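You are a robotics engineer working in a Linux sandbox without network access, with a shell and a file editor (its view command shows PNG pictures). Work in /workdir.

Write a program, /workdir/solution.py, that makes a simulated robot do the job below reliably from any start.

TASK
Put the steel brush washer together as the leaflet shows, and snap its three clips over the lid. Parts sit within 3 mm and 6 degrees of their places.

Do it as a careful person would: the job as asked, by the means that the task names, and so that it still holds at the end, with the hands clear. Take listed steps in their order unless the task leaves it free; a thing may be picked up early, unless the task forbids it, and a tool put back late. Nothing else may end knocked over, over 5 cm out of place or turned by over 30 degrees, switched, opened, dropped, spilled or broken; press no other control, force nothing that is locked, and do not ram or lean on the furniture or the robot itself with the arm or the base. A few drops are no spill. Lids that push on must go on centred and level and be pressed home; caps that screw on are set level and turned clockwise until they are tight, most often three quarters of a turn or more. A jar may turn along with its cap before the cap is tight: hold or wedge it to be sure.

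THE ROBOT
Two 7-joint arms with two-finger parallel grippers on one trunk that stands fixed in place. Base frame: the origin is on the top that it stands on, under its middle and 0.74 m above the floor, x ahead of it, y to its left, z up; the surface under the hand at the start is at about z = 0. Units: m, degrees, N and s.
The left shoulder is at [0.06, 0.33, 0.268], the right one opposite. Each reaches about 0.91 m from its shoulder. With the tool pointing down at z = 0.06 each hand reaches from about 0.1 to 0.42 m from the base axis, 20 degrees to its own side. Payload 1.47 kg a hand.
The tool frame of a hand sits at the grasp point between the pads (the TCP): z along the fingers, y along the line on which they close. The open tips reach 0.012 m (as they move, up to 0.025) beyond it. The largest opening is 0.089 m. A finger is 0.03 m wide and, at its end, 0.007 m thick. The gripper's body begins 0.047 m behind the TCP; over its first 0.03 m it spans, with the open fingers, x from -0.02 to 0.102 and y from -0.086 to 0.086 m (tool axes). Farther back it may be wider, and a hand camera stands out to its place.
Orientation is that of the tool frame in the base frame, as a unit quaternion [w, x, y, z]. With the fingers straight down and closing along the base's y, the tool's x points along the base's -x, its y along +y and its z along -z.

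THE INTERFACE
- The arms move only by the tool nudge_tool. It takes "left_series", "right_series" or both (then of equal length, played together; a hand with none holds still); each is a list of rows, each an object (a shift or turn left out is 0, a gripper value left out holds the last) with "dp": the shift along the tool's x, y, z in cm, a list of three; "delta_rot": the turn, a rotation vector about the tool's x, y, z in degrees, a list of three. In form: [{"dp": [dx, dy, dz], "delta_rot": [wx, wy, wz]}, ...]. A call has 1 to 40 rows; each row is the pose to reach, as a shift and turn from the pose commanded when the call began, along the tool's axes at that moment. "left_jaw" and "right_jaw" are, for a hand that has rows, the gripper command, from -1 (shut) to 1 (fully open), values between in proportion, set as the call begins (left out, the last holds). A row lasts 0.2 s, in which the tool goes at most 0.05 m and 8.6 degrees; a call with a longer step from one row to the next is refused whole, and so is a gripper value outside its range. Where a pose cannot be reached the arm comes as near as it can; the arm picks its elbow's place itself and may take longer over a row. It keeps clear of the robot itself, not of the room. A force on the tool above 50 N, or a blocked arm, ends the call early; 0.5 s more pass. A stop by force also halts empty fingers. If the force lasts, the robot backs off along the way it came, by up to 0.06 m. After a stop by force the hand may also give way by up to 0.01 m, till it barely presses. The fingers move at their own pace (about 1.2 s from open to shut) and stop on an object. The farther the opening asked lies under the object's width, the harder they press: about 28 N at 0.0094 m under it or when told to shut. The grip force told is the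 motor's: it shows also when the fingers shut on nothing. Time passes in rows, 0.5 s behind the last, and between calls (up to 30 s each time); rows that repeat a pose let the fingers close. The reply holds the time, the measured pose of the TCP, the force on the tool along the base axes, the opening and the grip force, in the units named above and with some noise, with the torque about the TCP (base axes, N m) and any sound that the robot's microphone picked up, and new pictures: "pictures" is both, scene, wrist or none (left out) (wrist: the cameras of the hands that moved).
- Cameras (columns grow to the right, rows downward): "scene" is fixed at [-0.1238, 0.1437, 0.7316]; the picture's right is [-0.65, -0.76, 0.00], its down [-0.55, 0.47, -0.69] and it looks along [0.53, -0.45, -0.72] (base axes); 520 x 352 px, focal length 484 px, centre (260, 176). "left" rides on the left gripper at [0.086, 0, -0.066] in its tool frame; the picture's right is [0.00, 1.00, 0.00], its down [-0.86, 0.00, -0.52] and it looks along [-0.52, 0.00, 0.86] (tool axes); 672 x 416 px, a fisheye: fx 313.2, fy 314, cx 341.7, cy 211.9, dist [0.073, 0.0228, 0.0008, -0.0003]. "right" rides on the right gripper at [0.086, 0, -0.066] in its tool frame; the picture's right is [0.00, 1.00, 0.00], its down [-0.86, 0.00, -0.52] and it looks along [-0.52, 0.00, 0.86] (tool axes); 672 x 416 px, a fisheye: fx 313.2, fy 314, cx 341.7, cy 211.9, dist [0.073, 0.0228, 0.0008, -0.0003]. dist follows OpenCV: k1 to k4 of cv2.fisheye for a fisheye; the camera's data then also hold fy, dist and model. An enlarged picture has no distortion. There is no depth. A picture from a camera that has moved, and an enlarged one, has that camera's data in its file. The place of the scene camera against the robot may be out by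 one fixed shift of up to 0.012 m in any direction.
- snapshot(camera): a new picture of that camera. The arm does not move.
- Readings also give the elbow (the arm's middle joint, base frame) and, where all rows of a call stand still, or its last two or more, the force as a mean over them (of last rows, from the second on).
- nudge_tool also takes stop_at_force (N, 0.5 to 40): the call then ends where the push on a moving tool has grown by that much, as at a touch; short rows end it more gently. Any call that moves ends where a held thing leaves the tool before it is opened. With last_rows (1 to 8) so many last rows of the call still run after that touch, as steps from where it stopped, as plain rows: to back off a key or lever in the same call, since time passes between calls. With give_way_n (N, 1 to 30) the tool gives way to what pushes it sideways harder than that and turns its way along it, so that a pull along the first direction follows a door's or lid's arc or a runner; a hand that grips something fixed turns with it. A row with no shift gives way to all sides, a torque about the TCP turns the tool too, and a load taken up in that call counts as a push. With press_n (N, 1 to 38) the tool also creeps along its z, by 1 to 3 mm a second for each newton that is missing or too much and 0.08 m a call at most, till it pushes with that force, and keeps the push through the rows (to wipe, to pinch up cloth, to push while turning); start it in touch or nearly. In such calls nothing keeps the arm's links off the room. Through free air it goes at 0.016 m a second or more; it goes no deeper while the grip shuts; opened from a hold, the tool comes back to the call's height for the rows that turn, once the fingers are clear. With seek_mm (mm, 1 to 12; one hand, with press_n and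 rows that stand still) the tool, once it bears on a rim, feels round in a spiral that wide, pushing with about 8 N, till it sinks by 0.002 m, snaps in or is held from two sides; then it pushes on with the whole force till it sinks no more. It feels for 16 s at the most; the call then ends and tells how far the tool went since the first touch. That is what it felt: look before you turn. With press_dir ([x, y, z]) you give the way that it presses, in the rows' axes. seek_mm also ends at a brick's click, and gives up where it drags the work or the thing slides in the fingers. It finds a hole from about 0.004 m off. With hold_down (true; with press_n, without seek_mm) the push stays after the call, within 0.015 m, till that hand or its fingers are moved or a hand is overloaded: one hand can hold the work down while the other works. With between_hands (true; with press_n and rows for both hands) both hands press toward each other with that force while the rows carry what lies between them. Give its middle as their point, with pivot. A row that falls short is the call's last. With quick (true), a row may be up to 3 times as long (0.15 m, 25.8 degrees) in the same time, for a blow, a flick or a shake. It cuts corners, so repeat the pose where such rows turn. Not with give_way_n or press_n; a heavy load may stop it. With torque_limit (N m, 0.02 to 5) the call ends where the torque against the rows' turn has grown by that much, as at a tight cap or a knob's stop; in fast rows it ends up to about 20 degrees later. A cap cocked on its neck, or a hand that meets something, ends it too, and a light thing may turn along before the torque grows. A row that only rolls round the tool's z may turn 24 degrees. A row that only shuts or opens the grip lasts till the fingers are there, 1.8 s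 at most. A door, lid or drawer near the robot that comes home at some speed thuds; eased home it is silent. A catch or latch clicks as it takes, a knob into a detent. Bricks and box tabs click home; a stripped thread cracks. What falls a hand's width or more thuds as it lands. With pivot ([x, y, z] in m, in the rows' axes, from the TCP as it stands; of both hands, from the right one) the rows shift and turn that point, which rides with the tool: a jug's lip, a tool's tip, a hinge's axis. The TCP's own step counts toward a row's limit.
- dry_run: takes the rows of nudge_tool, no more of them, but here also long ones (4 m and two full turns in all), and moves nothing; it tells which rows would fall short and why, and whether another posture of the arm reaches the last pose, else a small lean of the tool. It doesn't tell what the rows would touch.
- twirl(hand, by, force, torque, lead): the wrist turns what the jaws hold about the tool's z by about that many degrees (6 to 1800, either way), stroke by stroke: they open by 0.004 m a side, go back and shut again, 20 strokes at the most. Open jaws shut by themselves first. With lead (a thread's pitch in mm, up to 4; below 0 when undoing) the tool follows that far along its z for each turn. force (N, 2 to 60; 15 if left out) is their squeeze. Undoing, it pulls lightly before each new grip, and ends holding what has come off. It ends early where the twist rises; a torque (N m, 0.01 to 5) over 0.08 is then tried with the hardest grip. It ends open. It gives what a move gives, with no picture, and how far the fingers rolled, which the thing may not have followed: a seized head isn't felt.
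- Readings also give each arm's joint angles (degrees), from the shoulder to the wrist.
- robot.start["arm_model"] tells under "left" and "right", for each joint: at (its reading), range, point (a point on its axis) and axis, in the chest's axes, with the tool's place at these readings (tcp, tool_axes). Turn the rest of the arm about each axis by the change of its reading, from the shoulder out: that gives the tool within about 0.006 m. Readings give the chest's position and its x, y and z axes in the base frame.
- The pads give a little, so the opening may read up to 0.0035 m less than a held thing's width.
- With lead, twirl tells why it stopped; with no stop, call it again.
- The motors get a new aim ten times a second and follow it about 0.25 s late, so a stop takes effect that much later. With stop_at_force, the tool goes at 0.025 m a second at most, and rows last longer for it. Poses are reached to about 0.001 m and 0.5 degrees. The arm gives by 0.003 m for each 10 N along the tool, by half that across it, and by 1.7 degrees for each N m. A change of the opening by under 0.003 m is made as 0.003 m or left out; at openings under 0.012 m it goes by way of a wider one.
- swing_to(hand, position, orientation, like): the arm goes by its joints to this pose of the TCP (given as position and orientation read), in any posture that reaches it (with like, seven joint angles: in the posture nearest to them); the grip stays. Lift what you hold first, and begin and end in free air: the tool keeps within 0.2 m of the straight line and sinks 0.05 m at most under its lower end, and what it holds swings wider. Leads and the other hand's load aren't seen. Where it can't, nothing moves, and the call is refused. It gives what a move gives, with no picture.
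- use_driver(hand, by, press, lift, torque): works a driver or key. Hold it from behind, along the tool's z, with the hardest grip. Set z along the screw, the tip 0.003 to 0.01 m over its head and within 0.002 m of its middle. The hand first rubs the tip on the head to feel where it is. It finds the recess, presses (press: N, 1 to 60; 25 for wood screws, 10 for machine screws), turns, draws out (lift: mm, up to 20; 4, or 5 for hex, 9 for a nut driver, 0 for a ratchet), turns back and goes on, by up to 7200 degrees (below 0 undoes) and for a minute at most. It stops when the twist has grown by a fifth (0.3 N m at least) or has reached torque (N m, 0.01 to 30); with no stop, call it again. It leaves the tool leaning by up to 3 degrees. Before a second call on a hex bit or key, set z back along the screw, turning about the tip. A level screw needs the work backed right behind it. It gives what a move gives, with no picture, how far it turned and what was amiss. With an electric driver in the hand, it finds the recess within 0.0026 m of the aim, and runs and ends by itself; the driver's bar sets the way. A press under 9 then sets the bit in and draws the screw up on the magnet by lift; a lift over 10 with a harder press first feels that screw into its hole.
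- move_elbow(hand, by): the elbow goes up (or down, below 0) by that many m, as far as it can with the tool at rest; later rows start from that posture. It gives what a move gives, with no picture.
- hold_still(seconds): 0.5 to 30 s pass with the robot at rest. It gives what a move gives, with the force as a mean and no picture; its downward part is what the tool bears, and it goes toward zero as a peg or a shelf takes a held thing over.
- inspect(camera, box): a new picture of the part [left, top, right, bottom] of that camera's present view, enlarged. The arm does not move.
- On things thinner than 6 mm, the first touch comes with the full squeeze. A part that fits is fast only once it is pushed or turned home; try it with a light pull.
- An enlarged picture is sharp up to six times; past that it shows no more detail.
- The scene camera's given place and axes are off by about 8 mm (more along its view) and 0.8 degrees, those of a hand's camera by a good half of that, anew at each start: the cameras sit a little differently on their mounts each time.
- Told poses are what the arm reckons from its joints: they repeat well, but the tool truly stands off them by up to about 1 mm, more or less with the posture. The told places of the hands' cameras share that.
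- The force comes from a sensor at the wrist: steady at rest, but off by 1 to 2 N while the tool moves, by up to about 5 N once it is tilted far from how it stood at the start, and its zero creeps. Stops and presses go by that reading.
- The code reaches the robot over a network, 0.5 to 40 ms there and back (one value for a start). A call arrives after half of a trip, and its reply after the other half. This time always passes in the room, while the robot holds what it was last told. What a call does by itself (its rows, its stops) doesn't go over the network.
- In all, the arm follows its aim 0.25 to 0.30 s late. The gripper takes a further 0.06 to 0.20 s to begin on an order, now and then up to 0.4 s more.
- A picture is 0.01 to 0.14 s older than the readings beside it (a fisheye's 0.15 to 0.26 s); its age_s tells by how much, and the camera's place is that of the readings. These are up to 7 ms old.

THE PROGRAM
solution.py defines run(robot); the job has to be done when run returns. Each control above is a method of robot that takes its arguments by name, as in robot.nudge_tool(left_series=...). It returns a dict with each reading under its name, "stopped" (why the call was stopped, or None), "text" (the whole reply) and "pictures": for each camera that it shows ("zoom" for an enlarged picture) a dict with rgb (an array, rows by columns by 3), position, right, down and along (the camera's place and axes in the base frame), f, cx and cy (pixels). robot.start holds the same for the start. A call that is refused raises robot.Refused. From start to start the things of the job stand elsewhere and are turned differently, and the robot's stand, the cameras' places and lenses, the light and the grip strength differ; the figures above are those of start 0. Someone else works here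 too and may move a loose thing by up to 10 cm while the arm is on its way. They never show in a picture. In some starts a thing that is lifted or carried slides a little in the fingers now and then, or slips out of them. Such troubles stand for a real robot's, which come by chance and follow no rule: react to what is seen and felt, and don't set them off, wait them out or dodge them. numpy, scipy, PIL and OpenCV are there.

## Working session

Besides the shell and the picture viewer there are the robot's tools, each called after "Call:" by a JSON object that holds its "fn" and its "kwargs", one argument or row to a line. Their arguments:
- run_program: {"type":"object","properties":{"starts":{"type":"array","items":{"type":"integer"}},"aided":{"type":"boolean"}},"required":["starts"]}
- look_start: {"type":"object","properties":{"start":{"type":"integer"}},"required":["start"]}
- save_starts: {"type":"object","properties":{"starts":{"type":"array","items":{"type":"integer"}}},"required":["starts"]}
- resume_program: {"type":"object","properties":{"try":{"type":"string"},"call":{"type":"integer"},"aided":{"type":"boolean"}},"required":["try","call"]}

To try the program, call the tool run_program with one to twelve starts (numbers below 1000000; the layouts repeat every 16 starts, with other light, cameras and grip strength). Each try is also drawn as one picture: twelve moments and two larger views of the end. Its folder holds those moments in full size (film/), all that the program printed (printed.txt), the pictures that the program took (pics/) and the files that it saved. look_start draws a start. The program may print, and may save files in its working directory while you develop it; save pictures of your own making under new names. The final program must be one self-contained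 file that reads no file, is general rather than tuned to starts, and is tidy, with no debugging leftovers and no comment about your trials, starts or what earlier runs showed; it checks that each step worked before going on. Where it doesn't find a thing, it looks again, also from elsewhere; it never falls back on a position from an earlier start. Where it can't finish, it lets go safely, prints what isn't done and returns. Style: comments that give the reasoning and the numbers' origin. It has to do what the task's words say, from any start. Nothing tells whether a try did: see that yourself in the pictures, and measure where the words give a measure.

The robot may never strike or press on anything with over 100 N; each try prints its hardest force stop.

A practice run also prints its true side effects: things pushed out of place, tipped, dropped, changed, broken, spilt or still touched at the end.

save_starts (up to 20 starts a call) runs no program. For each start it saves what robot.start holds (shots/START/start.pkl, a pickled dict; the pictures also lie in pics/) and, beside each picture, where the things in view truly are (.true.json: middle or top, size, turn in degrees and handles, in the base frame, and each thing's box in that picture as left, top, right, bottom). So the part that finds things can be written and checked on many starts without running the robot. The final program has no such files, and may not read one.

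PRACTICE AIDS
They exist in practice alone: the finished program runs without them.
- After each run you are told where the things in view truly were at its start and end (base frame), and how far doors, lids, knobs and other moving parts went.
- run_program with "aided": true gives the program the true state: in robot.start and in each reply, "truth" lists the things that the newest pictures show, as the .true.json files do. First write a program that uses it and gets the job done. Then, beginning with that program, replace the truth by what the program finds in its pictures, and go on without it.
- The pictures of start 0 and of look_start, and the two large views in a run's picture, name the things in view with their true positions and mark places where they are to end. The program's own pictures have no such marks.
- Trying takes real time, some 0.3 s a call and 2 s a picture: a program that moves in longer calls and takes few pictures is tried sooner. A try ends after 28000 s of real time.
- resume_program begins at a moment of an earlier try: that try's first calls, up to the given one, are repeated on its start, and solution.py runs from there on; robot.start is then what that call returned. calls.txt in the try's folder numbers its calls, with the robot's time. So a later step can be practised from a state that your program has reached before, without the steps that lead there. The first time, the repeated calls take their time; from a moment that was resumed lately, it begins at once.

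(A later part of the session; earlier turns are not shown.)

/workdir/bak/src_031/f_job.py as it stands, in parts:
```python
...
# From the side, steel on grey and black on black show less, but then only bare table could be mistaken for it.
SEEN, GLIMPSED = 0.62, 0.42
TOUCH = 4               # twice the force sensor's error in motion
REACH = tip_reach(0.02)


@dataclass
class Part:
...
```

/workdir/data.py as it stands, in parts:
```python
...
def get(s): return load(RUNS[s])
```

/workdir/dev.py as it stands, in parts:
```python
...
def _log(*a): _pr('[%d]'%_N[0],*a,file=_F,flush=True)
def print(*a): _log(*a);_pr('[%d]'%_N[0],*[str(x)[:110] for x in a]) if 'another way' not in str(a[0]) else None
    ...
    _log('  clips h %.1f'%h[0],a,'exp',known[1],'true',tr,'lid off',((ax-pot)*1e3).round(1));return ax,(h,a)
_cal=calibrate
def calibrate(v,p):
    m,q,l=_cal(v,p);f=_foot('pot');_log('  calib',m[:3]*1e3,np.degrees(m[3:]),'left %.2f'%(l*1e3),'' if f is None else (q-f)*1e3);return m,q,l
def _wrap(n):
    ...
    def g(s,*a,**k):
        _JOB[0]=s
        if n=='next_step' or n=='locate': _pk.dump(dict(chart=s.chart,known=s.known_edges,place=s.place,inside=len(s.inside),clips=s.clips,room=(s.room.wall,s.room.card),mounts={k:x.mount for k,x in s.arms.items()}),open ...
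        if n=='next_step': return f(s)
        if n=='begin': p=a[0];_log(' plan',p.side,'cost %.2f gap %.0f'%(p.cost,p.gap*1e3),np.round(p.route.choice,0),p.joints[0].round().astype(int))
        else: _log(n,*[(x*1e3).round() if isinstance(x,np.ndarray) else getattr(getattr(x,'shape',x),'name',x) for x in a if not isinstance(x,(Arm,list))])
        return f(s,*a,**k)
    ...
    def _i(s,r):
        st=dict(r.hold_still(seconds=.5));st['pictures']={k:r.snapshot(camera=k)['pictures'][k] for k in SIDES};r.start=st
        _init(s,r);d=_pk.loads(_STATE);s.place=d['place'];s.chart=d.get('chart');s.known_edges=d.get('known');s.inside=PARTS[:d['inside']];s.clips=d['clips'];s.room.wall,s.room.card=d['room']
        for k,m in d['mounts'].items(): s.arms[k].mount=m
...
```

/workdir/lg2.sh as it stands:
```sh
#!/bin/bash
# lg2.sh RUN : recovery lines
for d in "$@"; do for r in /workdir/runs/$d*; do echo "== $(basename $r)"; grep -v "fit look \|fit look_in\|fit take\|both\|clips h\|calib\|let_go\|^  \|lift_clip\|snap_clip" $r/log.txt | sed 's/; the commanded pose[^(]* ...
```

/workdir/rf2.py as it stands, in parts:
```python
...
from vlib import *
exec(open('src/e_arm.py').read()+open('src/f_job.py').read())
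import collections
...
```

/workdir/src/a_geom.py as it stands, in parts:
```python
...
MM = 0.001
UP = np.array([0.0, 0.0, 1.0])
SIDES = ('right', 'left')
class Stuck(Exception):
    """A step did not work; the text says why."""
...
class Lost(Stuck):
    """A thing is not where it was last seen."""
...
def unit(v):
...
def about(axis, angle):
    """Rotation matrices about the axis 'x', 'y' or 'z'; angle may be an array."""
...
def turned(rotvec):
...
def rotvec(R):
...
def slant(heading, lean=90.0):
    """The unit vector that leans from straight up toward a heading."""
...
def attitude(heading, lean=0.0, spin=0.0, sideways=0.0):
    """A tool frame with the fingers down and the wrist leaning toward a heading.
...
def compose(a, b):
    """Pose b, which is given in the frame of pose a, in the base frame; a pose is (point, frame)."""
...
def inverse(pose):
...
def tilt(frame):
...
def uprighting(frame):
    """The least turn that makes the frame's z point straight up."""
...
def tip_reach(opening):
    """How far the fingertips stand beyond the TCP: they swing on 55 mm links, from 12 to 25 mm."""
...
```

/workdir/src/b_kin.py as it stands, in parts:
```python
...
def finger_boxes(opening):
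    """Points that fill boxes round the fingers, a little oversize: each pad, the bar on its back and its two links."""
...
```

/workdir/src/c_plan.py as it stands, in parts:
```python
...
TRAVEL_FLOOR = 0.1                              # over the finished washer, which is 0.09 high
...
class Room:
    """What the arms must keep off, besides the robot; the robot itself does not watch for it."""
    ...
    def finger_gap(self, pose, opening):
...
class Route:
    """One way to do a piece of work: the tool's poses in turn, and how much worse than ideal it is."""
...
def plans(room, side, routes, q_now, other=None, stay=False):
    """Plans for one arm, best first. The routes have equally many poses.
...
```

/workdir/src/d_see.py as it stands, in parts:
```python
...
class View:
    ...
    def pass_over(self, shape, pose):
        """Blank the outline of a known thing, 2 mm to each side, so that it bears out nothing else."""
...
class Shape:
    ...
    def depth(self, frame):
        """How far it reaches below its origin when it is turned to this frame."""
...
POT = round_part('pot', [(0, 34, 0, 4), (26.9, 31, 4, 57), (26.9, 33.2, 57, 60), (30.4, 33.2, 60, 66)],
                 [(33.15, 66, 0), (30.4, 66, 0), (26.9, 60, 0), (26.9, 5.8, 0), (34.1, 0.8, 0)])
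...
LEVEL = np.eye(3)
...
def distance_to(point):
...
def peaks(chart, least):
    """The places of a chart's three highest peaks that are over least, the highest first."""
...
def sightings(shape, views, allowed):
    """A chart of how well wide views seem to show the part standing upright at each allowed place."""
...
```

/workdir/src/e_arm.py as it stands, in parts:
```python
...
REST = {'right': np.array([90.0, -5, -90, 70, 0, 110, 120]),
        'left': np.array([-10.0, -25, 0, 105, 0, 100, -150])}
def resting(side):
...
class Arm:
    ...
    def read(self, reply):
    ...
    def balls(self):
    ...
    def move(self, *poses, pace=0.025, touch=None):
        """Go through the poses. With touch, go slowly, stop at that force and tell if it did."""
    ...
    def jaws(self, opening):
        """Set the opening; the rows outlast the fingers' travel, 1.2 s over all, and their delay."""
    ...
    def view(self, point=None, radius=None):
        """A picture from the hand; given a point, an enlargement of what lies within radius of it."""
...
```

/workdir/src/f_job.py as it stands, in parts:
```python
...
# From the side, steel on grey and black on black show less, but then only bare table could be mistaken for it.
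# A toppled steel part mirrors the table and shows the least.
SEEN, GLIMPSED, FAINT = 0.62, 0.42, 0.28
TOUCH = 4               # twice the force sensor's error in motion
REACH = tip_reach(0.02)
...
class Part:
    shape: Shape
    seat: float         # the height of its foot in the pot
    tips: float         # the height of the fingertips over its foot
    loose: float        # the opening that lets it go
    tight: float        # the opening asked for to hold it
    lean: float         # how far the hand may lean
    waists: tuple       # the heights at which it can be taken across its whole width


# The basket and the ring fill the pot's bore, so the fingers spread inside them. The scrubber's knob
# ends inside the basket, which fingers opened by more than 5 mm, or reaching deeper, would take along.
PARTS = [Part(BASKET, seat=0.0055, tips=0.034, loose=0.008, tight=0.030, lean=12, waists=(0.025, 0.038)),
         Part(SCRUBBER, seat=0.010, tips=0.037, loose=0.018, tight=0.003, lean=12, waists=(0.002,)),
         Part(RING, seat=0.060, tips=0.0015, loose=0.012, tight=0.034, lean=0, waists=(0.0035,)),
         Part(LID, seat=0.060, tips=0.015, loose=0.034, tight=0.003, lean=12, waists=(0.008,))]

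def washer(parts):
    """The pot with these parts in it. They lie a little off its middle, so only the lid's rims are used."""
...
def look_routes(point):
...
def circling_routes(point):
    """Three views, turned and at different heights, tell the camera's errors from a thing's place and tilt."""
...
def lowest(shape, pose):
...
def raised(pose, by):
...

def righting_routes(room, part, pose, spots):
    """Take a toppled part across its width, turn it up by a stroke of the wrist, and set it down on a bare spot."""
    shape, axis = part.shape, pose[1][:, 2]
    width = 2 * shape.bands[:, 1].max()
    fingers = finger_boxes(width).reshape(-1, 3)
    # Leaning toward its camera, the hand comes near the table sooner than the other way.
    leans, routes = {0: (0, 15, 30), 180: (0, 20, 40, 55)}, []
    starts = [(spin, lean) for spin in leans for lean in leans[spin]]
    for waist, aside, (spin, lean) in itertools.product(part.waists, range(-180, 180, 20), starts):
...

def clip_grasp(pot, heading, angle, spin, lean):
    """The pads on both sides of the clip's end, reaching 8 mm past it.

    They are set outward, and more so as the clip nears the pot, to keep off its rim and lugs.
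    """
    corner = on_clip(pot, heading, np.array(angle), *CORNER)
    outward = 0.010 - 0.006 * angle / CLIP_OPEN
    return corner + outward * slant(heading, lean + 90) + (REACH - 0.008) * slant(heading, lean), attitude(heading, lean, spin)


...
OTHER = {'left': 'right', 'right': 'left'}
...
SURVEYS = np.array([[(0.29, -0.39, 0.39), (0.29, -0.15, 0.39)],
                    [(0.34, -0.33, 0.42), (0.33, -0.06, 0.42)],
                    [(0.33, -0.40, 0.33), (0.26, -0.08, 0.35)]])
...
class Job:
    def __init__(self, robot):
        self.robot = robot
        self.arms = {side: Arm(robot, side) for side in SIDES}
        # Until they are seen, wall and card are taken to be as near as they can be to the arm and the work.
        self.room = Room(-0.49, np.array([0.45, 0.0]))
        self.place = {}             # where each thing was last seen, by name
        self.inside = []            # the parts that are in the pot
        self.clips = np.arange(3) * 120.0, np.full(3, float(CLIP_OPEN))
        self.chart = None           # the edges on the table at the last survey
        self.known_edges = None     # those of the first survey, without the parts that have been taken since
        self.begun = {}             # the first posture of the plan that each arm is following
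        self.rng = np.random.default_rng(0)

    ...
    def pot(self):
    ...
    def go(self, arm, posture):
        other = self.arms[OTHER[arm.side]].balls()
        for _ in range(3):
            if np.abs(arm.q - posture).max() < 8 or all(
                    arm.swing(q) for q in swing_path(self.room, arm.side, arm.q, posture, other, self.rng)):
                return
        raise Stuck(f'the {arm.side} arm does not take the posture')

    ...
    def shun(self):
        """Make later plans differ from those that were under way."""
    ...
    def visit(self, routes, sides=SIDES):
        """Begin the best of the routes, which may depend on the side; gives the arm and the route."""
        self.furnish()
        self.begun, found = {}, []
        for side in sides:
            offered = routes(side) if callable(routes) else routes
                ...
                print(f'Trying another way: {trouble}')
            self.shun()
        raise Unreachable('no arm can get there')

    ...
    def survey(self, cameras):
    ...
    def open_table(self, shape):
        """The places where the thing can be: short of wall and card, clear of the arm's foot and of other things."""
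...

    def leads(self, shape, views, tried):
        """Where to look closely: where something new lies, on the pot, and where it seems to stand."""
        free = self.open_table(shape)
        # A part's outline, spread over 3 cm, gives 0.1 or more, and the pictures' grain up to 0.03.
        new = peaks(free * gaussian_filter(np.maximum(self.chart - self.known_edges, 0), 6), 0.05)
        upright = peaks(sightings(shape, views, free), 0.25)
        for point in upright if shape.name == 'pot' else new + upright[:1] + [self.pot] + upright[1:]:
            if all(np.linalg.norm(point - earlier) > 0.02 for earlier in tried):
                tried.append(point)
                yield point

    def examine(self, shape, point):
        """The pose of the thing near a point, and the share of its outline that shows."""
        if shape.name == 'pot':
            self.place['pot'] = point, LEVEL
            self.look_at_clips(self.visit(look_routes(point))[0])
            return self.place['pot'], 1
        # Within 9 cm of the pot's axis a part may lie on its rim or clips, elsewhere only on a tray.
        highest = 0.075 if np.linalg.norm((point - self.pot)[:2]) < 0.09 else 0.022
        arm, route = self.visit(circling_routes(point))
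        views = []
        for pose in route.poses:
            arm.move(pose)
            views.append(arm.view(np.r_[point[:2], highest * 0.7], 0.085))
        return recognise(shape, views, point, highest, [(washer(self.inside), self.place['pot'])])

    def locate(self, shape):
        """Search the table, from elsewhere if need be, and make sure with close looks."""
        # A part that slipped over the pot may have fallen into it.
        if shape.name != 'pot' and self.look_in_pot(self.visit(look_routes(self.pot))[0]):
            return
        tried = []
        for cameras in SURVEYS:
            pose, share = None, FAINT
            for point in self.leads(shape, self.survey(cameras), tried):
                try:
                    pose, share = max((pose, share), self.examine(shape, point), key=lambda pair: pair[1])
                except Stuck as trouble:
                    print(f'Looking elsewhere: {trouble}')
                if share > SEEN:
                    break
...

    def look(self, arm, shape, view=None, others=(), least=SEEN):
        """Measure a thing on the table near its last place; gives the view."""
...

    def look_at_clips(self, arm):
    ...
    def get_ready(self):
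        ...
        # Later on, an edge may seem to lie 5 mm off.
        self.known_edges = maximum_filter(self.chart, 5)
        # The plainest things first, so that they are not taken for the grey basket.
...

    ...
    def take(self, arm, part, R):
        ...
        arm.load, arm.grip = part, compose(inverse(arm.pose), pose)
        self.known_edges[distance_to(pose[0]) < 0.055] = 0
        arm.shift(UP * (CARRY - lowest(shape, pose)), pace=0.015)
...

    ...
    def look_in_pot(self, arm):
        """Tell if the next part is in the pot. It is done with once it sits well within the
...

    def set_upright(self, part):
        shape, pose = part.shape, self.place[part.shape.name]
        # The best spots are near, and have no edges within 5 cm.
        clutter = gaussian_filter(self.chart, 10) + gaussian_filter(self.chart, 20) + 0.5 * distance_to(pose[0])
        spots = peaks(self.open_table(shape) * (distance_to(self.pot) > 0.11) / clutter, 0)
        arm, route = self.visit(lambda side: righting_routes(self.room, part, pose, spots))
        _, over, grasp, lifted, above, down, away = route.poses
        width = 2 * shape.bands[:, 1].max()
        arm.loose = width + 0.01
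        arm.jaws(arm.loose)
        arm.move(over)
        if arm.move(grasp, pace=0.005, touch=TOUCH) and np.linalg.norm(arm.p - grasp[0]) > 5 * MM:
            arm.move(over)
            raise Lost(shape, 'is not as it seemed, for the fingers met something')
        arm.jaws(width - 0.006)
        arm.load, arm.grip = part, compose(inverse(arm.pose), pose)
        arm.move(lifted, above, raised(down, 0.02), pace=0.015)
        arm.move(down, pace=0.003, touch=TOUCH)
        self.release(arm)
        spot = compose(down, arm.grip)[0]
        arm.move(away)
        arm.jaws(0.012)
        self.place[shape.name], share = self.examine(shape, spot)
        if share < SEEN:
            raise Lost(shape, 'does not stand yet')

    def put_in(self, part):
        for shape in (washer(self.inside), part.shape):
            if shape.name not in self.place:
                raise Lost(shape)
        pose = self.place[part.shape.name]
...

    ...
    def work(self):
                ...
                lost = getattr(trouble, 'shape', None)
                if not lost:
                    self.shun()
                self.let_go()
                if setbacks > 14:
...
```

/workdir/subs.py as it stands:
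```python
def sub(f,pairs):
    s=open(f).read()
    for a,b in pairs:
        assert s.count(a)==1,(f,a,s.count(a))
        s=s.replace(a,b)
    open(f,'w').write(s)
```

```bash
cd /workdir && cat > /tmp/e2.py <<'E'
from subs import sub
import re
s=open('src/f_job.py').read()
a=s.index('def righting_routes');b=s.index('def clip_grasp')
s=s[:a]+'''def rescue_routes(room, part, pose):
    """Take a toppled part: across its width with the tips 6 mm past its axis, or by the faces of its edge."""
    shape, (foot, frame) = part.shape, pose
    radius, grasps = shape.bands[:, 1].max(), []
    for around in range(0, 360, 15):
        for waist, lean in itertools.product(part.waists, range(0, 181, 15)):
            back = slant(around, lean)
            grasps.append((UP * waist - 0.006 * back, slant(around + 90), back, 2 * radius))
        for way in (1, -1) if part.edge else ():
            grasps.append((UP * part.edge / 2 + (radius - 0.014) * slant(around), way * UP, slant(around), part.edge))
    routes = []
    for tips, y, back, width in grasps:
        R = frame @ np.column_stack([np.cross(back, y), y, -back])
        grasp = foot + frame @ tips - R[:, 2] * tip_reach(width), R
        over, lean = (grasp[0] - R[:, 2] * 0.05, R), 180 - tilt(R)
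        if lean > MOST_LEAN:
            continue
        gap = min(room.finger_gap(over, width + 0.012), room.finger_gap(grasp, width + 0.012), grasp[0][2] - sag(R, width))
        # To stand the part up, the hand must lean as it does against the part's axis, best with its camera on top.
        later = np.degrees(np.arccos(back[2])) + 25 * max(-R[:, 0] @ frame[:, 2], 0)
        if gap > 1 * MM:
            routes.append(Route([raised(over, 0.08), over, grasp, raised(grasp, 0.13)],
                                max(later - MOST_LEAN - 20, 0) / 20 + (lean + later) / 120 + 2 * max(1 - gap / 0.006, 0), (width,)))
    return routes


def sag(R, opening):
    """How far the fingers reach below the TCP."""
    return -np.min(finger_boxes(opening) @ R[2])


def landing_routes(shape, grip, width, spots):
    """Lean the hand so that the part in it comes as near upright as it can, set it down and draw the fingers out."""
    axis = unit(rotvec(uprighting(attitude(0) @ grip[1])) + 1e-9)
    routes = []
    for lean, heading, spot in itertools.product(range(0, MOST_LEAN + 1, 10), range(0, 360, 20), spots):
        R = about('z', heading) @ turned(axis * np.radians(lean)) @ attitude(0)
        held = compose((np.zeros(3), R), grip)
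        down = np.r_[(spot - held[0])[:2], max(-lowest(shape, held), sag(R, width))], R
        back = down[0] - R[:, 2] * 0.04, R
        # Let go at under 20 degrees, every part settles upright. Else it takes the better chance, and maybe a second turn.
        routes.append(Route([raised(down, 0.13), down, back, raised(back, 0.09)], max(tilt(held[1]) - 20, 0) / 20 + lean / 120))
    return routes


'''+s[b:]
a=s.index('    def set_upright');b=s.index('    def put_in')
s=s[:a]+'''    def set_upright(self, part):
        shape, pose = part.shape, self.place[part.shape.name]
        arm, route = self.visit(rescue_routes(self.room, part, pose))
        (_, over, grasp, lifted), (width,) = route.poses, route.choice
        arm.loose = width + 0.012
        arm.jaws(arm.loose)
        arm.move(over)
        if arm.move(grasp, pace=0.005, touch=TOUCH) and np.linalg.norm(arm.p - grasp[0]) > 5 * MM:
            arm.move(over)
            raise Lost(shape, 'is not as it seemed, for the fingers met something')
        arm.jaws(max(width - 0.008, 0))
        if arm.opening < max(width - 0.006, 1 * MM):
            raise Lost(shape, 'is not between the fingers')
        arm.load, arm.grip = part, compose(inverse(arm.pose), pose)
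        arm.move(lifted, pace=0.015)
        # The best spots are near, and have no edges within 5 cm.
        clutter = gaussian_filter(self.chart, 10) + gaussian_filter(self.chart, 20) + 0.5 * distance_to(pose[0])
        spots = peaks(self.open_table(shape) * (distance_to(self.pot) > 0.11) / clutter, 0)
        _, down, back, away = self.visit(landing_routes(shape, arm.grip, width, spots), [arm.side])[1].poses
        arm.move(raised(down, 0.02), pace=0.015)
        arm.move(down, pace=0.003, touch=TOUCH)
        arm.jaws(arm.loose)
        arm.load = None
        arm.move(back, away, pace=0.008)
        arm.jaws(0.012)
        self.place[shape.name], evidence = self.examine(shape, compose(down, arm.grip)[0])
        if evidence < LIKELY:
            raise Lost(shape, 'has not stayed where it was set down')

'''+s[b:]
a=s.index('    def leads');b=s.index('    def look(self')
s=s[:a]+'''    def leads(self, shape, views, tried):
        """Where to look closely: where something new lies, on the pot, where it seems to stand, and where parts were."""
        free = self.open_table(shape)
        # A part's outline, spread over 3 cm, gives 0.1 or more, and the pictures' grain up to 0.03.
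        new = peaks(free * gaussian_filter(np.maximum(self.chart - self.first_chart, 0), 6), 0.05)
        upright = peaks(sightings(shape, views, free), 0.25)
        for point in upright if shape.name == 'pot' else new + [self.pot] + upright + self.vacated[::-1]:
            if all(np.linalg.norm((point - earlier)[:2]) > 0.02 for earlier in tried):
                tried.append(point)
                yield point

    def examine(self, shape, point):
        """The pose of the thing near a point, and the length of outline that speaks for it."""
        if shape.name == 'pot':
            self.place['pot'] = point, LEVEL
            self.look_at_clips(self.visit(look_routes(point))[0])
            return self.place['pot'], np.inf
        # Within 9 cm of the pot's axis a part may lie on its rim or clips, elsewhere only on a tray.
        highest = 0.075 if np.linalg.norm((point - self.pot)[:2]) < 0.09 else 0.022
        arm, route = self.visit(circling_routes(point))
        views = []
        for pose in route.poses:
            arm.move(pose)
            views.append(arm.view(np.r_[point[:2], highest * 0.7], 0.085))
            views[-1].pass_over(washer(self.inside), self.place['pot'])
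        return recognise(shape, views, point, highest)

    def locate(self, shape):
        """Search the table, from elsewhere if need be, and make sure with close looks."""
        # A part that slipped over the pot may have fallen into it.
        if shape.name != 'pot' and self.look_in_pot(self.visit(look_routes(self.pot))[0]):
            return
        tried = []
        for cameras in SURVEYS:
            pose, evidence = None, LIKELY
            for point in self.leads(shape, self.survey(cameras), tried):
                try:
                    pose, evidence = max((pose, evidence), self.examine(shape, point), key=lambda pair: pair[1])
                except Stuck as trouble:
                    print(f'Looking elsewhere: {trouble}')
                if evidence > SURE:
                    break
            if pose:
                self.place[shape.name] = pose
                return
        self.place.pop(shape.name, None)
        raise Stuck(f'the {shape.name} is nowhere to be seen')

'''+s[b:]
open('src/f_job.py','w').write(s)
sub('src/f_job.py',[
("""# A toppled steel part mirrors the table and shows the least.
SEEN, GLIMPSED, FAINT = 0.62, 0.42, 0.28
""","""SEEN, GLIMPSED = 0.62, 0.42
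# The length of outline that must speak for a part that lies any way up. The parts give 0.1 m
# or more, clutter up to 0.07 m, and another round dish up to 0.12 m.
LIKELY, SURE = 0.08, 0.135
MOST_LEAN = 60          # near the table
"""),
("""can be taken across its whole width
""","""can be taken across its whole width
    edge: float         # the thickness of its edge, if it is flat
"""),
("waists=(0.025, 0.038))","waists=(0.025, 0.038), edge=0)"),("waists=(0.002,))","waists=(0.002,), edge=0.004)"),
("waists=(0.0035,))","waists=(0.0035,), edge=0.007)"),("waists=(0.008,))","waists=(0.008,), edge=0.0093)"),
("""        self.chart = None           # the edges on the table at the last survey
        self.known_edges = None     # those of the first survey, without the parts that have been taken since
""","""        self.chart = None           # the edges on the table at the last survey
        self.first_chart = None     # and at the first
        self.vacated = []           # the places from which parts were taken
"""),
("self.known_edges = maximum_filter","self.first_chart = maximum_filter"),
("self.known_edges[distance_to(pose[0]) < 0.055] = 0","self.vacated.append(pose[0])"),
("""        other = self.arms[OTHER[arm.side]].balls()
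        for _ in range(3):""","""        other = self.arms[OTHER[arm.side]].balls()
        floor = TRAVEL_FLOOR + (0.04 if arm.load else 0)
        for _ in range(3):"""),
("posture, other, self.rng)","posture, other, floor, self.rng)"),
("""                if not lost:
                    self.shun()
""","""                self.shun()
"""),
])
sub('dev.py',[("known=s.known_edges,","known=s.first_chart,vac=s.vacated,"),("s.known_edges=d.get('known');","s.first_chart=d.get('known');s.vacated=d.get('vac',[]);"),
("_cal=calibrate\n","""_rec=recognise
def recognise(shape,views,near,highest):
    p,c=_rec(shape,views,near,highest);_log('  recognised contrast %.0f low %.0f'%(c*1e3,lowest(shape,p)*1e3));return p,c
_cal=calibrate
""")])
E
python /tmp/e2.py
cat > t_right.py <<'E'
from vlib import *
exec(open('src/e_arm.py').read());exec(open('src/f_job.py').read())
np.set_printoptions(precision=0,suppress=True,linewidth=200)
rng=np.random.default_rng(0);pot=np.array([.3,-.12,0])
room=Room(-.6,np.array([.5,0.]));room.things=[(*pot[:2],r,t) for _,r,_,t in POT.bands]+[(*(pot+r*slant(h))[:2],.011,.046) for h in (0,120,240) for r in (.045,.06)]
for part,t,z,d in((PARTS[3],140,0,.12),(PARTS[3],180,0,.12),(PARTS[1],114,0,.12),(PARTS[0],90,0,.12),(PARTS[0],180,0,.12),(PARTS[0],43,.04,.005),(PARTS[2],50,.039,.027),(PARTS[2],61,0,.055),(PARTS[3],55,0,.055)):
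  for k in range(2):
    h=rng.uniform(0,360) if d!=.055 else 60+120*k
    F=about('z',h if d<.1 else rng.uniform(0,360))@about('y',t);c=pot+slant(h)*d
    pose=np.r_[(c-F@part.shape.middle)[:2],z+part.shape.depth(F)],F
    t0=time.time();R=rescue_routes(room,part,pose);t1=time.time()
    out=[]
    for side in SIDES:
        P=plans(room,side,R,REST[side],resting(OTHER[side]))
        if P:
            po=P[0].route.poses;grip=compose(inverse(po[2]),pose);w=P[0].route.choice[0]
            Q=plans(room,side,landing_routes(part.shape,grip,w,[np.array([.42,-.2,0]),np.array([.25,-.27,0]),np.array([.19,-.1,0])]),P[0].joints[-1],resting(OTHER[side]))
            out.append('%s c%.1f gap %.0f w%.0f lean %.0f'%(side[0],P[0].cost,P[0].gap*1e3,w*1e3,180-tilt(po[2][1]))+(' / %.0f gap %.0f left %.0f'%(180-tilt(Q[0].route.poses[1][1]),Q[0].gap*1e3,tilt(compose(Q[0].route.poses[1],grip)[1])) if Q else ' none'))
    print(part.shape.name,t,len(R),'%.1f %.1f s'%(t1-t0,time.time()-t1),out,flush=True)
E
export OMP_NUM_THREADS=1 OPENBLAS_NUM_THREADS=1; python t_right.py
```

```text
lid 140 25 0.2 14.0 s ['r c2.0 gap 23 w9 lean 50 / 50 gap 19 left 40', 'l c2.1 gap 24 w9 lean 50 / 50 gap 19 left 40']
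lid 140 31 0.2 14.3 s ['r c4.1 gap 30 w66 lean 5 / 50 gap 33 left 85', 'l c4.2 gap 30 w66 lean 5 / 50 gap 32 left 85']
lid 180 89 0.2 15.0 s ['r c5.6 gap 19 w66 lean 30 / 60 gap 19 left 90', 'l c5.7 gap 19 w66 lean 30 / 50 gap 31 left 100']
lid 180 86 0.2 15.8 s ['r c5.7 gap 19 w66 lean 30 / 60 gap 19 left 90', 'l c5.7 gap 19 w66 lean 30 / 60 gap 19 left 90']
scrubber 114 32 0.1 14.1 s ['r c1.8 gap 24 w4 lean 28 / 40 gap 28 left 50', 'l c1.7 gap 36 w4 lean 24 / 40 gap 28 left 50']
scrubber 114 28 0.1 13.3 s ['r c1.6 gap 56 w4 lean 24 / 40 gap 28 left 50', 'l c1.7 gap 56 w4 lean 24 / 40 gap 28 left 50']
basket 90 41 0.2 14.2 s ['r c1.0 gap 33 w53 lean 15 / 60 gap 30 left 15', 'l c1.1 gap 43 w53 lean 15 / 50 gap 39 left 25']
basket 90 42 0.2 13.7 s ['r c1.3 gap 21 w53 lean 21 / 60 gap 31 left 15', 'l c1.4 gap 21 w53 lean 21 / 60 gap 31 left 15']
basket 180 118 0.4 17.4 s ['r c5.3 gap 23 w53 lean 30 / 50 gap 32 left 100', 'l c5.4 gap 23 w53 lean 30 / 50 gap 36 left 100']
basket 180 108 0.3 15.3 s ['r c5.4 gap 23 w53 lean 30 / 50 gap 36 left 100', 'l c5.4 gap 23 w53 lean 30 / 50 gap 36 left 100']
basket 43 71 0.3 14.7 s ['r c0.5 gap 79 w53 lean 28 / 0 gap 44 left 15', 'l c0.5 gap 72 w53 lean 43 / 0 gap 70 left 0']
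basket 43 71 0.4 15.0 s ['r c0.5 gap 72 w53 lean 43 / 0 gap 72 left 0', 'l c0.5 gap 72 w53 lean 43 / 0 gap 62 left 0']
ring 50 56 0.2 15.8 s ['r c0.8 gap 57 w60 lean 23 / 30 gap 37 left 15', 'l c0.7 gap 61 w60 lean 22 / 10 gap 54 left 20']
ring 50 53 0.2 14.9 s ['r c0.8 gap 57 w60 lean 23 / 30 gap 37 left 15', 'l c0.7 gap 61 w60 lean 22 / 10 gap 54 left 20']
ring 61 6 0.2 13.1 s ['r c2.4 gap 23 w60 lean 31 / 10 gap 29 left 20', 'l c2.5 gap 33 w60 lean 1 / 40 gap 37 left 20']
ring 61 6 0.3 13.1 s ['r c2.5 gap 33 w60 lean 1 / 40 gap 38 left 20', 'l c2.3 gap 33 w60 lean 1 / 40 gap 34 left 20']
lid 55 0 0.2 0.0 s []
lid 55 0 0.2 0.0 s []
```

```bash
cd /workdir && cat > /tmp/e3.py <<'E'
from subs import sub
sub('src/f_job.py',[("""        # To stand the part up, the hand must lean as it does against the part's axis, best with its camera on top.
        later = np.degrees(np.arccos(back[2])) + 25 * max(-R[:, 0] @ frame[:, 2], 0)
""","""        # To stand the part up, the hand must lean as it now does against the part's axis.
        # It can lean 25 degrees less with its camera underneath, and 15 less on its side.
        later = np.degrees(np.arccos(back[2])) + 25 * max(-R[:, 0] @ frame[:, 2], 0) + 15 * abs(y[2])
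""")])
E
python /tmp/e3.py; EXP=x_slip.py ./build.sh dev
```

```text
1917 solution.py
```

Call:
{"fn": "run_program", "kwargs": {
  "starts": [10,12],
  "aided": true
}}

```text
start 10: the program ran to its end; ended at 1054 s after 539 calls; force stops 0; side effects: none; picture: runs/033_start10/film.png
truly, at the start (base frame, m): steel brush washer middle [0.284, -0.08, 0.033], turned -105.0 degrees; sieve basket middle [0.328, -0.173, 0.025], turned -96.0 degrees; blue scrubber middle [0.211, -0.259, 0.023], turned 85.0 degrees; orange sealing ring middle [0.311, -0.333, 0.018], turned -92.0 degrees; brush washer lid middle [0.147, -0.489, 0.015], turned -58.0 degrees; third toggle clip middle [0.326, -0.042, 0.033], turned to 115.0 degrees (shut 0.0, open 115.0); second toggle clip middle [0.301, -0.134, 0.033], turned to 115.0 degrees (shut 0.0, open 115.0); draining tray middle [0.35, -0.374, 0.007], turned -92.0 degrees; first toggle clip middle [0.234, -0.066, 0.033], turned to 115.0 degrees (shut 0.0, open 115.0); violet watercolour pan middle [0.307, 0.027, 0.012], turned -96.0 degrees; brush washer leaflet middle [0.585, -0.248, 0.133], turned -95.0 degrees; three well mixing dish middle [0.377, 0.097, 0.014], turned -90.0 degrees; black watercolour pan middle [0.307, 0.076, 0.012], turned -87.0 degrees; scarlet watercolour pan middle [0.243, 0.027, 0.012], turned -85.0 degrees; large pan tray middle [0.315, 0.097, 0.005], turned -90.0 degrees; sky watercolour pan middle [0.243, 0.073, 0.012], turned -96.0 degrees
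truly, at the end (base frame, m): steel brush washer middle [0.285, -0.079, 0.033], turned -105.0 degrees; sieve basket middle [0.287, -0.08, 0.031], turned -41.0 degrees; blue scrubber middle [0.286, -0.079, 0.033], turned 124.0 degrees; orange sealing ring middle [0.288, -0.08, 0.064], turned 138.0 degrees; brush washer lid middle [0.288, -0.08, 0.075], turned 73.0 degrees; colour chart middle [0.634, 0.36, 0.133], turned -90.0 degrees; brush washer leaflet middle [0.585, -0.248, 0.133], turned -95.0 degrees
truly, parts that move: third toggle clip turns from 0 (shut) to 115 (open) degrees: 115 at the start, 115 to 115 on the way, 115 at the end; second toggle clip turns from 0 (shut) to 115 (open) degrees: 115 at the start, 115 to 115 on the way, 115 at the end; first toggle clip turns from 0 (shut) to 115 (open) degrees: 115 at the start, 114.6 to 115 on the way, 115 at the end
[41] Setback: the basket is not where it was
[87] Setback: the basket was dropped on purpose, 38 mm off
[169] Setback: the scrubber was dropped on purpose, 27 mm off
[361] Setback: the ring was dropped on purpose, 54 mm off
[445] Setback: the lid was dropped on purpose, 40 mm off
[539] Not done: a clip is open by 115 degrees; a clip is open by 115 degrees; a clip is open by 115 degrees

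start 12: the program ran to its end; ended at 995 s after 621 calls; force stops 0; side effects: none; picture: runs/033_start12/film.png
truly, at the start (base frame, m): steel brush washer middle [0.258, -0.183, 0.033], turned 121.0 degrees; sieve basket middle [0.451, -0.179, 0.025], turned 141.0 degrees; blue scrubber middle [0.365, -0.2, 0.023], turned 100.0 degrees; orange sealing ring middle [0.343, -0.364, 0.018], turned -95.0 degrees; brush washer lid middle [0.178, -0.432, 0.015], turned -24.0 degrees; first toggle clip middle [0.303, -0.156, 0.033], turned to 115.0 degrees (shut 0.0, open 115.0); draining tray middle [0.379, -0.407, 0.007], turned -95.0 degrees; violet watercolour pan middle [0.307, 0.027, 0.012], turned -96.0 degrees; three well mixing dish middle [0.377, 0.097, 0.014], turned -90.0 degrees; black watercolour pan middle [0.307, 0.075, 0.012], turned -87.0 degrees; scarlet watercolour pan middle [0.243, 0.026, 0.012], turned -85.0 degrees; third toggle clip middle [0.257, -0.24, 0.033], turned to 115.0 degrees (shut 0.0, open 115.0); second toggle clip middle [0.208, -0.158, 0.033], turned to 115.0 degrees (shut 0.0, open 115.0); large pan tray middle [0.315, 0.097, 0.005], turned -90.0 degrees; maroon watercolour pan middle [0.307, 0.121, 0.012], turned -92.0 degrees; sky watercolour pan middle [0.243, 0.072, 0.012], turned -96.0 degrees
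truly, at the end (base frame, m): steel brush washer middle [0.258, -0.183, 0.033], turned 121.0 degrees; sieve basket middle [0.28, -0.197, 0.091], turned 130.0 degrees; blue scrubber middle [0.365, -0.2, 0.023], turned 100.0 degrees; orange sealing ring middle [0.343, -0.364, 0.018], turned -95.0 degrees; brush washer lid middle [0.178, -0.432, 0.015], turned -24.0 degrees; colour chart middle [0.634, 0.36, 0.133], turned -90.0 degrees
truly, parts that move: first toggle clip turns from 0 (shut) to 115 (open) degrees: 115 at the start, 115 to 115 on the way, 115 at the end; third toggle clip turns from 0 (shut) to 115 (open) degrees: 115 at the start, 115 to 115 on the way, 115 at the end; second toggle clip turns from 0 (shut) to 115 (open) degrees: 115 at the start, 115 to 115 on the way, 115 at the end
 pot is not where it was
[279] Looking elsewhere: the pot is not where it was
[290] Looking elsewhere: the pot is not where it was
[308] Looking elsewhere: the pot is not where it was
[311] Looking elsewhere: the pot is not where it was
[314] Looking elsewhere: the pot is not where it was
[314] Setback: the pot is nowhere to be seen
[314] Setback: the pot is not where it was
[329] Looking elsewhere: the pot is not where it was
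[332] Looking elsewhere: the pot is not where it was
[335] Looking elsewhere: the pot is not where it was
[360] Looking elsewhere: the pot is not where it was
[367] Looking elsewhere: the pot is not where it was
[371] Looking elsewhere: the pot is not where it was
[387] Looking elsewhere: the pot is not where it was
[390] Looking elsewhere: the pot is not where it was
[390] Setback: the pot is nowhere to be seen
[390] Setback: the pot is not where it was
[407] Looking elsewhere: the pot is not where it was
[410] Looking elsewhere: the pot is not where it was
[413] Looking elsewhere: the pot is not where it was
[430] Looking elsewhere: the pot is not where it was
[441] Looking elsewhere: the pot is not where it was
[448] Looking elsewhere: the pot is not where it was
[459] Looking elsewhere: the pot is not where it was
[462] Looking elsewhere: the pot is not where it was
[462] Setback: the pot is nowhere to be seen
[462] Setback: the pot is not where it was
[475] Looking elsewhere: the pot is not where it was
[478] Looking elsewhere: the pot is not where it was
[481] Looking elsewhere: the pot is not where it was
[500] Looking elsewhere: the pot is not where it was
[511] Looking elsewhere: the pot is not where it was
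[514] Looking elsewhere: the pot is not where it was
[540] Looking elsewhere: the pot is not where it was
[543] Looking elsewhere: the pot is not where it was
[543] Setback: the pot is nowhere to be seen
[543] Setback: the pot is not where it was
[558] Looking elsewhere: the pot is not where it was
[561] Looking elsewhere: the pot is not where it was
[564] Looking elsewhere: the pot is not where it was
[583] Looking elsewhere: the pot is not where it was
[588] Looking elsewhere: the pot is not where it was
[592] Looking elsewhere: the pot is not where it was
[614] Looking elsewhere: the pot is not where it was
[617] Looking elsewhere: the pot is not where it was
[617] Setback: the pot is nowhere to be seen
[621] Not done: the basket is not in; the scrubber is not in; the ring is not in; the lid is not in; a clip is open
```

```bash
cd /workdir && N=75 ./lg2.sh 033_start10; N=22 ./lg2.sh 033_start12
```

```text
== 033_start10
[34] put_in basket
[34]  plan left cost 0.07 gap 48 [] [ 34  18  29 110 -10  55 -12]
[41] Setback: the basket is not where it was
[43] locate basket
[57] examine basket [ 393. -218.    0.]
[67]   fit recognise basket r 0.60 [ 399.8 -209.2   -0. ] tilt 0.3 err [-0.1  0.7 -0.4] tt 0
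[67]   recognised contrast 252 low -0
[67] put_in basket
[67]  plan right cost 0.11 gap 46 [] [ 125   51 -108  140   52   71   66]
[87] Setback: the basket was dropped on purpose, 38 mm off
[87] locate basket
[102] examine basket [ 215. -120.    0.]
[114]   fit recognise basket l 0.78 [ 232.  -120.6   -0.3] tilt 0.4 err [-0.2  0.3 -0.7] tt 0
[114]   recognised contrast 243 low -1
[114] put_in basket
[132] seat basket
[144]   stop: stopped in row 6 (left hand): touch('l', ([288.7, -80.1,  64.5]), ([-0.6,  0.1,  0.5]))
[148] put_in scrubber
[148]  plan left cost 0.12 gap 42 [] [  69   37    4   79   -3   65 -126]
[169] Setback: the scrubber was dropped on purpose, 27 mm off
[169] locate scrubber
[182] examine scrubber [135. 107.   0.]
[192]   fit recognise scrubber r 0.49 [146.3 125.8  22.6] tilt 118.7 err [-1.1 -0.5 -2.3] tt 112
[192]   recognised contrast 133 low -3
[192] examine scrubber [288. -79.  -0.]
[202]   fit recognise scrubber r 0.01 [287.4 -73.9  72.7] tilt 148.2 err [ 160.8 -204.5   39.6] tt 112
[202]   recognised contrast 1 low 33
[202] examine scrubber [ 211. -259.    1.]
[217]   fit recognise scrubber l 0.00 [ 227.9 -304.8   60.3] tilt 168.0 err [  95.4 -420.6   24.3] tt 112
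[217]   recognised contrast 0 low 16
[217] examine scrubber [ 234. -120.   -1.]
[227]   fit recognise scrubber l 0.00 [281.  -89.8  78.9] tilt 173.5 err [ 149.5 -209.6   42.5] tt 112
[227]   recognised contrast 0 low 34
[227] examine scrubber [ 400. -207.   -1.]
[239]   fit recognise scrubber l 0.00 [ 366.8 -243.7   48.4] tilt 177.1 err [ 236.6 -362.6   11.9] tt 112
[239]   recognised contrast 0 low 3
[239] put_in scrubber
[239] set_upright scrubber
[251] REFUSED swing_to it found no way there; nothing moved right from [ 76.   4.  -8. 115. -34.  90.  38.] to [ 71.  12.  29. 115. -39.  72.  12.] other [ -11.  -25.    
[251] Trying another way: swing refused: it found no way there; nothing moved
[255] REFUSED swing_to it found no way there; nothing moved right from [ 62.  12.  29. 119. -41.  96. -50.] to [ 53.  19.  44. 117. -46.  94. -86.] other [ -11.  -25.    
[255] Trying another way: swing refused: it found no way there; nothing moved
[256] REFUSED swing_to it found no way there; nothing moved right from [ 62.  12.  29. 119. -41.  96. -50.] to [ 60.  23.  41. 110. -47. 101. -85.] other [ -11.  -25.    
[256] Trying another way: swing refused: it found no way there; nothing moved
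[269] REFUSED swing_to it found no way there; nothing moved left from [  16.  -66.   50.  149. -126.  -39.  115.] to [  21.  -70.   58.  154. -147.  -58.  156.] other [ 9
[269] Trying another way: swing refused: it found no way there; nothing moved
[291] examine scrubber [  60. -165.   17.]
[302]   fit recognise scrubber l 0.75 [  70.7 -160.2    0.3] tilt 0.7 err [-0.1  0.5 -0.2] tt 0
[302]   recognised contrast 143 low 0
[302] put_in scrubber
[318] seat scrubber
[328]   stop: stopped in row 12 (left hand): touch('l', ([285.4, -81.7, 118.5]), ([0.7, 0. , 0.4]))
[339]   stop: stopped in row 5 (left hand): touch('l', ([286. , -80.4,  73.4]), ([ 0.1, -0.1, -0.2]))
[343] put_in ring
[343]  plan left cost 0.22 gap 54 [] [ 61  51  22  58 -18  75  60]
[361] Setback: the ring was dropped on purpose, 54 mm off
[361] locate ring
[377] examine ring [275.  70.   0.]
[389]   fit recognise ring l 0.79 [283.9  34.6  17.8] tilt 0.5 err [-0.   0.7 -0.7] tt 180
[389]   recognised contrast 393 low 18
[389] put_in ring
[405] seat ring
[417] put_in lid
[420]  plan right cost 1.10 gap 34 [] [  74   39 -140  156 -160  -49   36]
[445] Setback: the lid was dropped on purpose, 40 mm off
[445] locate lid
[459] examine lid [190.   5.   0.]
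[471]   fit recognise lid l 0.55 [201.6  31.9  32. ] tilt 131.2 err [ 0.5 -0.2 -0.9] tt 128
[471]   recognised contrast 183 low 1
[471] put_in lid
[471] set_upright lid
[491] examine lid [  62. -155.   23.]
[502]   fit recognise lid l 0.67 [  59.3 -154.5   -0.5] tilt 1.5 err [-0.3  0.5 -0.5] tt 0
[502]   recognised contrast 248 low -1
[502] put_in lid
== 033_start12
[36] put_in basket
[36]  plan left cost 0.07 gap 48 [] [ 60  29 -11  91   6  60 -12]
[56] Setback: the basket was dropped on purpose, 29 mm off
[56] locate basket
[70] examine basket [ 295. -108.    0.]
[82]   fit recognise basket l 0.05 [ 258.3 -151.3  119.7] tilt 177.1 err [-23.1  49.8   4.1] tt 0
[82]   recognised contrast 3 low 69
[82] examine basket [ 313. -228.    0.]
[92]   fit recognise basket l 0.57 [ 281.2 -199.7   65.9] tilt 1.5 err [ 0.7 -1.1 -1.5] tt 2
[92]   recognised contrast 208 low 65
[92] put_in basket
[92]  plan left cost 0.06 gap 48 [] [ 88  22 -19 103   8  57  66]
[97] Setback: the basket is not where it was
[97] locate basket
[117] examine basket [ 283. -103.    0.]
[129]   fit recognise basket l 0.10 [ 252.9 -143.7  128.6] tilt 173.5 err [-17.5  49.4  12.1] tt 14
[129]   recognised contrast 2 low 77
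[129] examine basket [ 256. -185.   -0.]
[139]   fit recognise basket l 0.73 [ 278.3 -196.7   67.7] tilt 13.9 err [-0.1 -0.1 -0.4] tt 14
[139]   recognised contrast 246 low 61
[139] put_in basket
[139]  plan left cost 0.10 gap 48 [] [ 30  21  43 109 -18  56  42]
```

View /workdir/runs/033_start12/film.png

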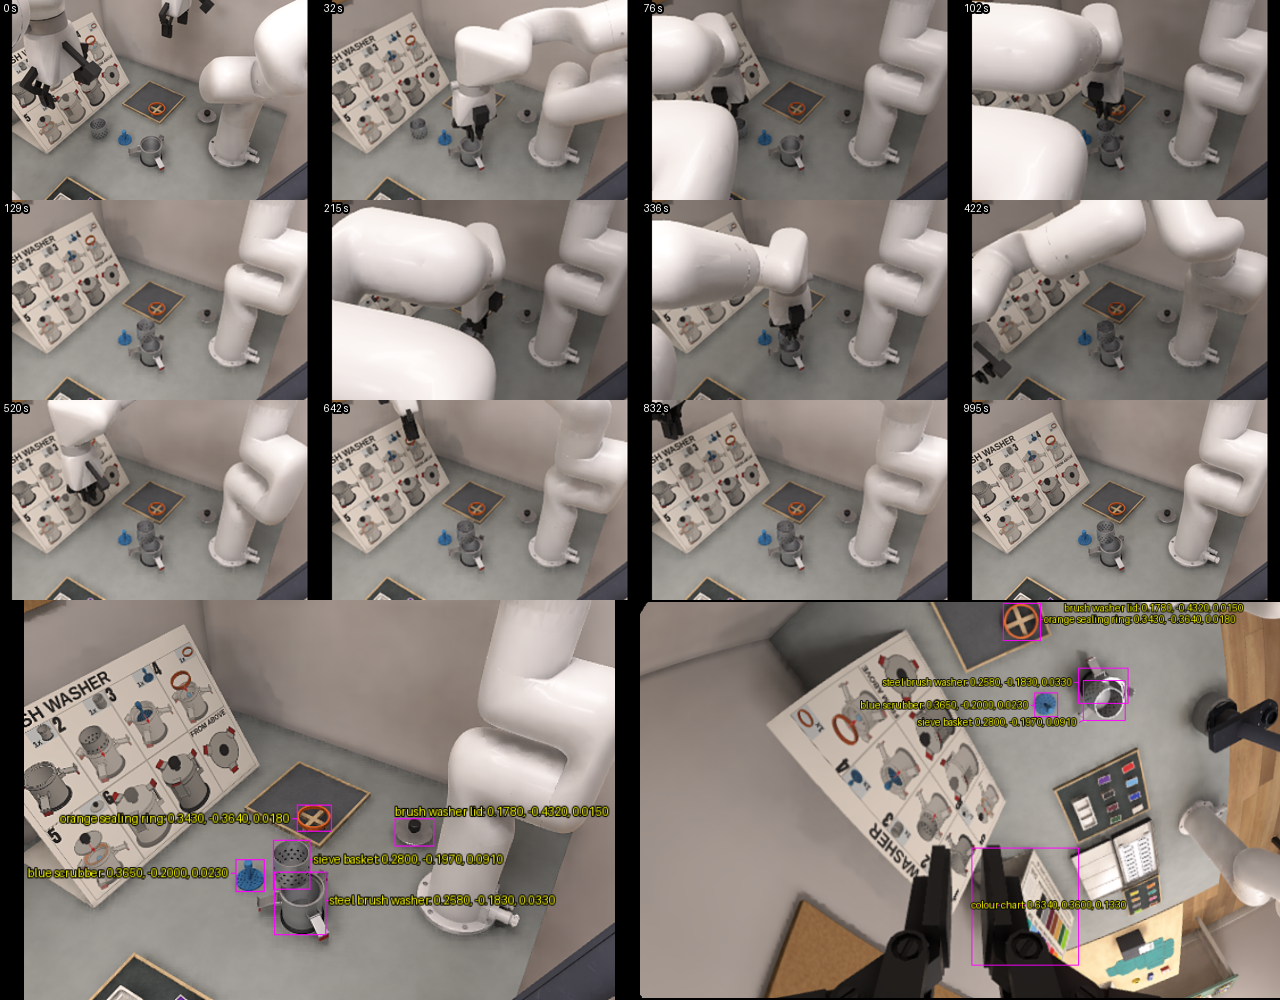

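```bash
cd /workdir && awk '/^\[(9[2-9]|10[0-3]|139|14[0-9]|15[0-9])\]/' runs/033_start12/log.txt | cut -c1-170 | head -30; grep -c . runs/033_start12/log.txt; grep cpu runs/033*/log.txt; python show.py 033_start12 330 96 97 143 2>&1 | tail -2
```

```text
[92]   fit recognise basket l 0.57 [ 281.2 -199.7   65.9] tilt 1.5 err [ 0.7 -1.1 -1.5] tt 2
[92]   recognised contrast 208 low 65
[92] put_in basket
[92]  plan left cost 0.06 gap 48 [] [ 88  22 -19 103   8  57  66]
[97]   fit look basket l 0.34 [ 272.7 -192.7   66.9] tilt 0.9 err [ 0.1  1.3 -0.4] tt 14
[97] Setback: the basket is not where it was
[97] let_go
[97] locate basket
[97]  plan left cost 0.11 gap 103 [] [ 75  27  -4  94   2  59 150]
[102]   fit look pot l 0.60 [ 255.7 -185.3   -0.3] tilt 0.3 err [ 1.4 -0.1 -0.3] tt 0
[102]   fit look pot l 0.67 [ 255.8 -185.3   -0.3] tilt 0.3 err [ 1.4 -0.1 -0.3] tt 0
[102]   fit look_in_pot basket l 0.23 [ 255.8 -185.7   10.5] tilt 1.5 err [-17.3   8.9 -56.9] tt 14
[102]   fit look_in_pot basket l 0.07 [ 253.5 -182.5    6.4] tilt 0.5 err [-19.3  11.7 -60.9] tt 14
[102]   fit look_in_pot basket l 0.22 [ 253.8 -182.5   14.3] tilt 0.9 err [-18.9  11.3 -53.1] tt 14
[139]   fit recognise basket l 0.73 [ 278.3 -196.7   67.7] tilt 13.9 err [-0.1 -0.1 -0.4] tt 14
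[139]   recognised contrast 246 low 61
[139] put_in basket
[139]  plan left cost 0.10 gap 48 [] [ 30  21  43 109 -18  56  42]
[144]   fit look basket l 0.65 [ 278.3 -196.7   67.1] tilt 14.4 err [-0.1  0.1 -1. ] tt 14
[146]   fit look basket l 0.85 [ 278.1 -196.2   66.6] tilt 13.8 err [-0.2  0.5 -1.5] tt 14
[146]   fit take basket l 0.84 [ 277.9 -196.4   66.7] tilt 13.8 err [-0.3  0.3 -1.4] tt 14
[154]   fit look_in_hand basket l 0.40 [ 271.9 -195.1   79.8] tilt 14.6 err [ -7.4   2.1 -10.4] tt 18
[154]   fit look_in_hand basket l 0.42 [ 281.  -198.9   90.4] tilt 20.2 err [-0.4 -0.7 -0.5] tt 18
[154]   fit look_in_hand basket l 0.39 [ 278.2 -196.6   88.8] tilt 8.1 err [ 0.9 -1.4 -0.8] tt 18
[154]   fit look_in_hand basket l 0.51 [ 281.3 -199.7   91.5] tilt 27.3 err [-2.1  0.5 -0.6] tt 18
[154]   fit look_in_hand basket l 0.33 [ 277.8 -197.3   93.1] tilt 2.6 err [ 3.2 -4.2  3.7] tt 18
[154]   fit look_in_hand basket l 0.40 [ 281.4 -200.4   94. ] tilt 37.5 err [-4.9  2.4 -0.4] tt 18
[154]   fit look_in_hand basket l 0.30 [ 269.8 -187.8   85.9] tilt 10.9 err [-1.6  2.3 -3.9] tt 18
[154] Setback: the basket is not where it was
[154] let_go
347
runs/033_start10/log.txt:[539] cpu 418
runs/033_start12/log.txt:[621] cpu 420
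      ~^^^^^^^^
KeyError: 96
```

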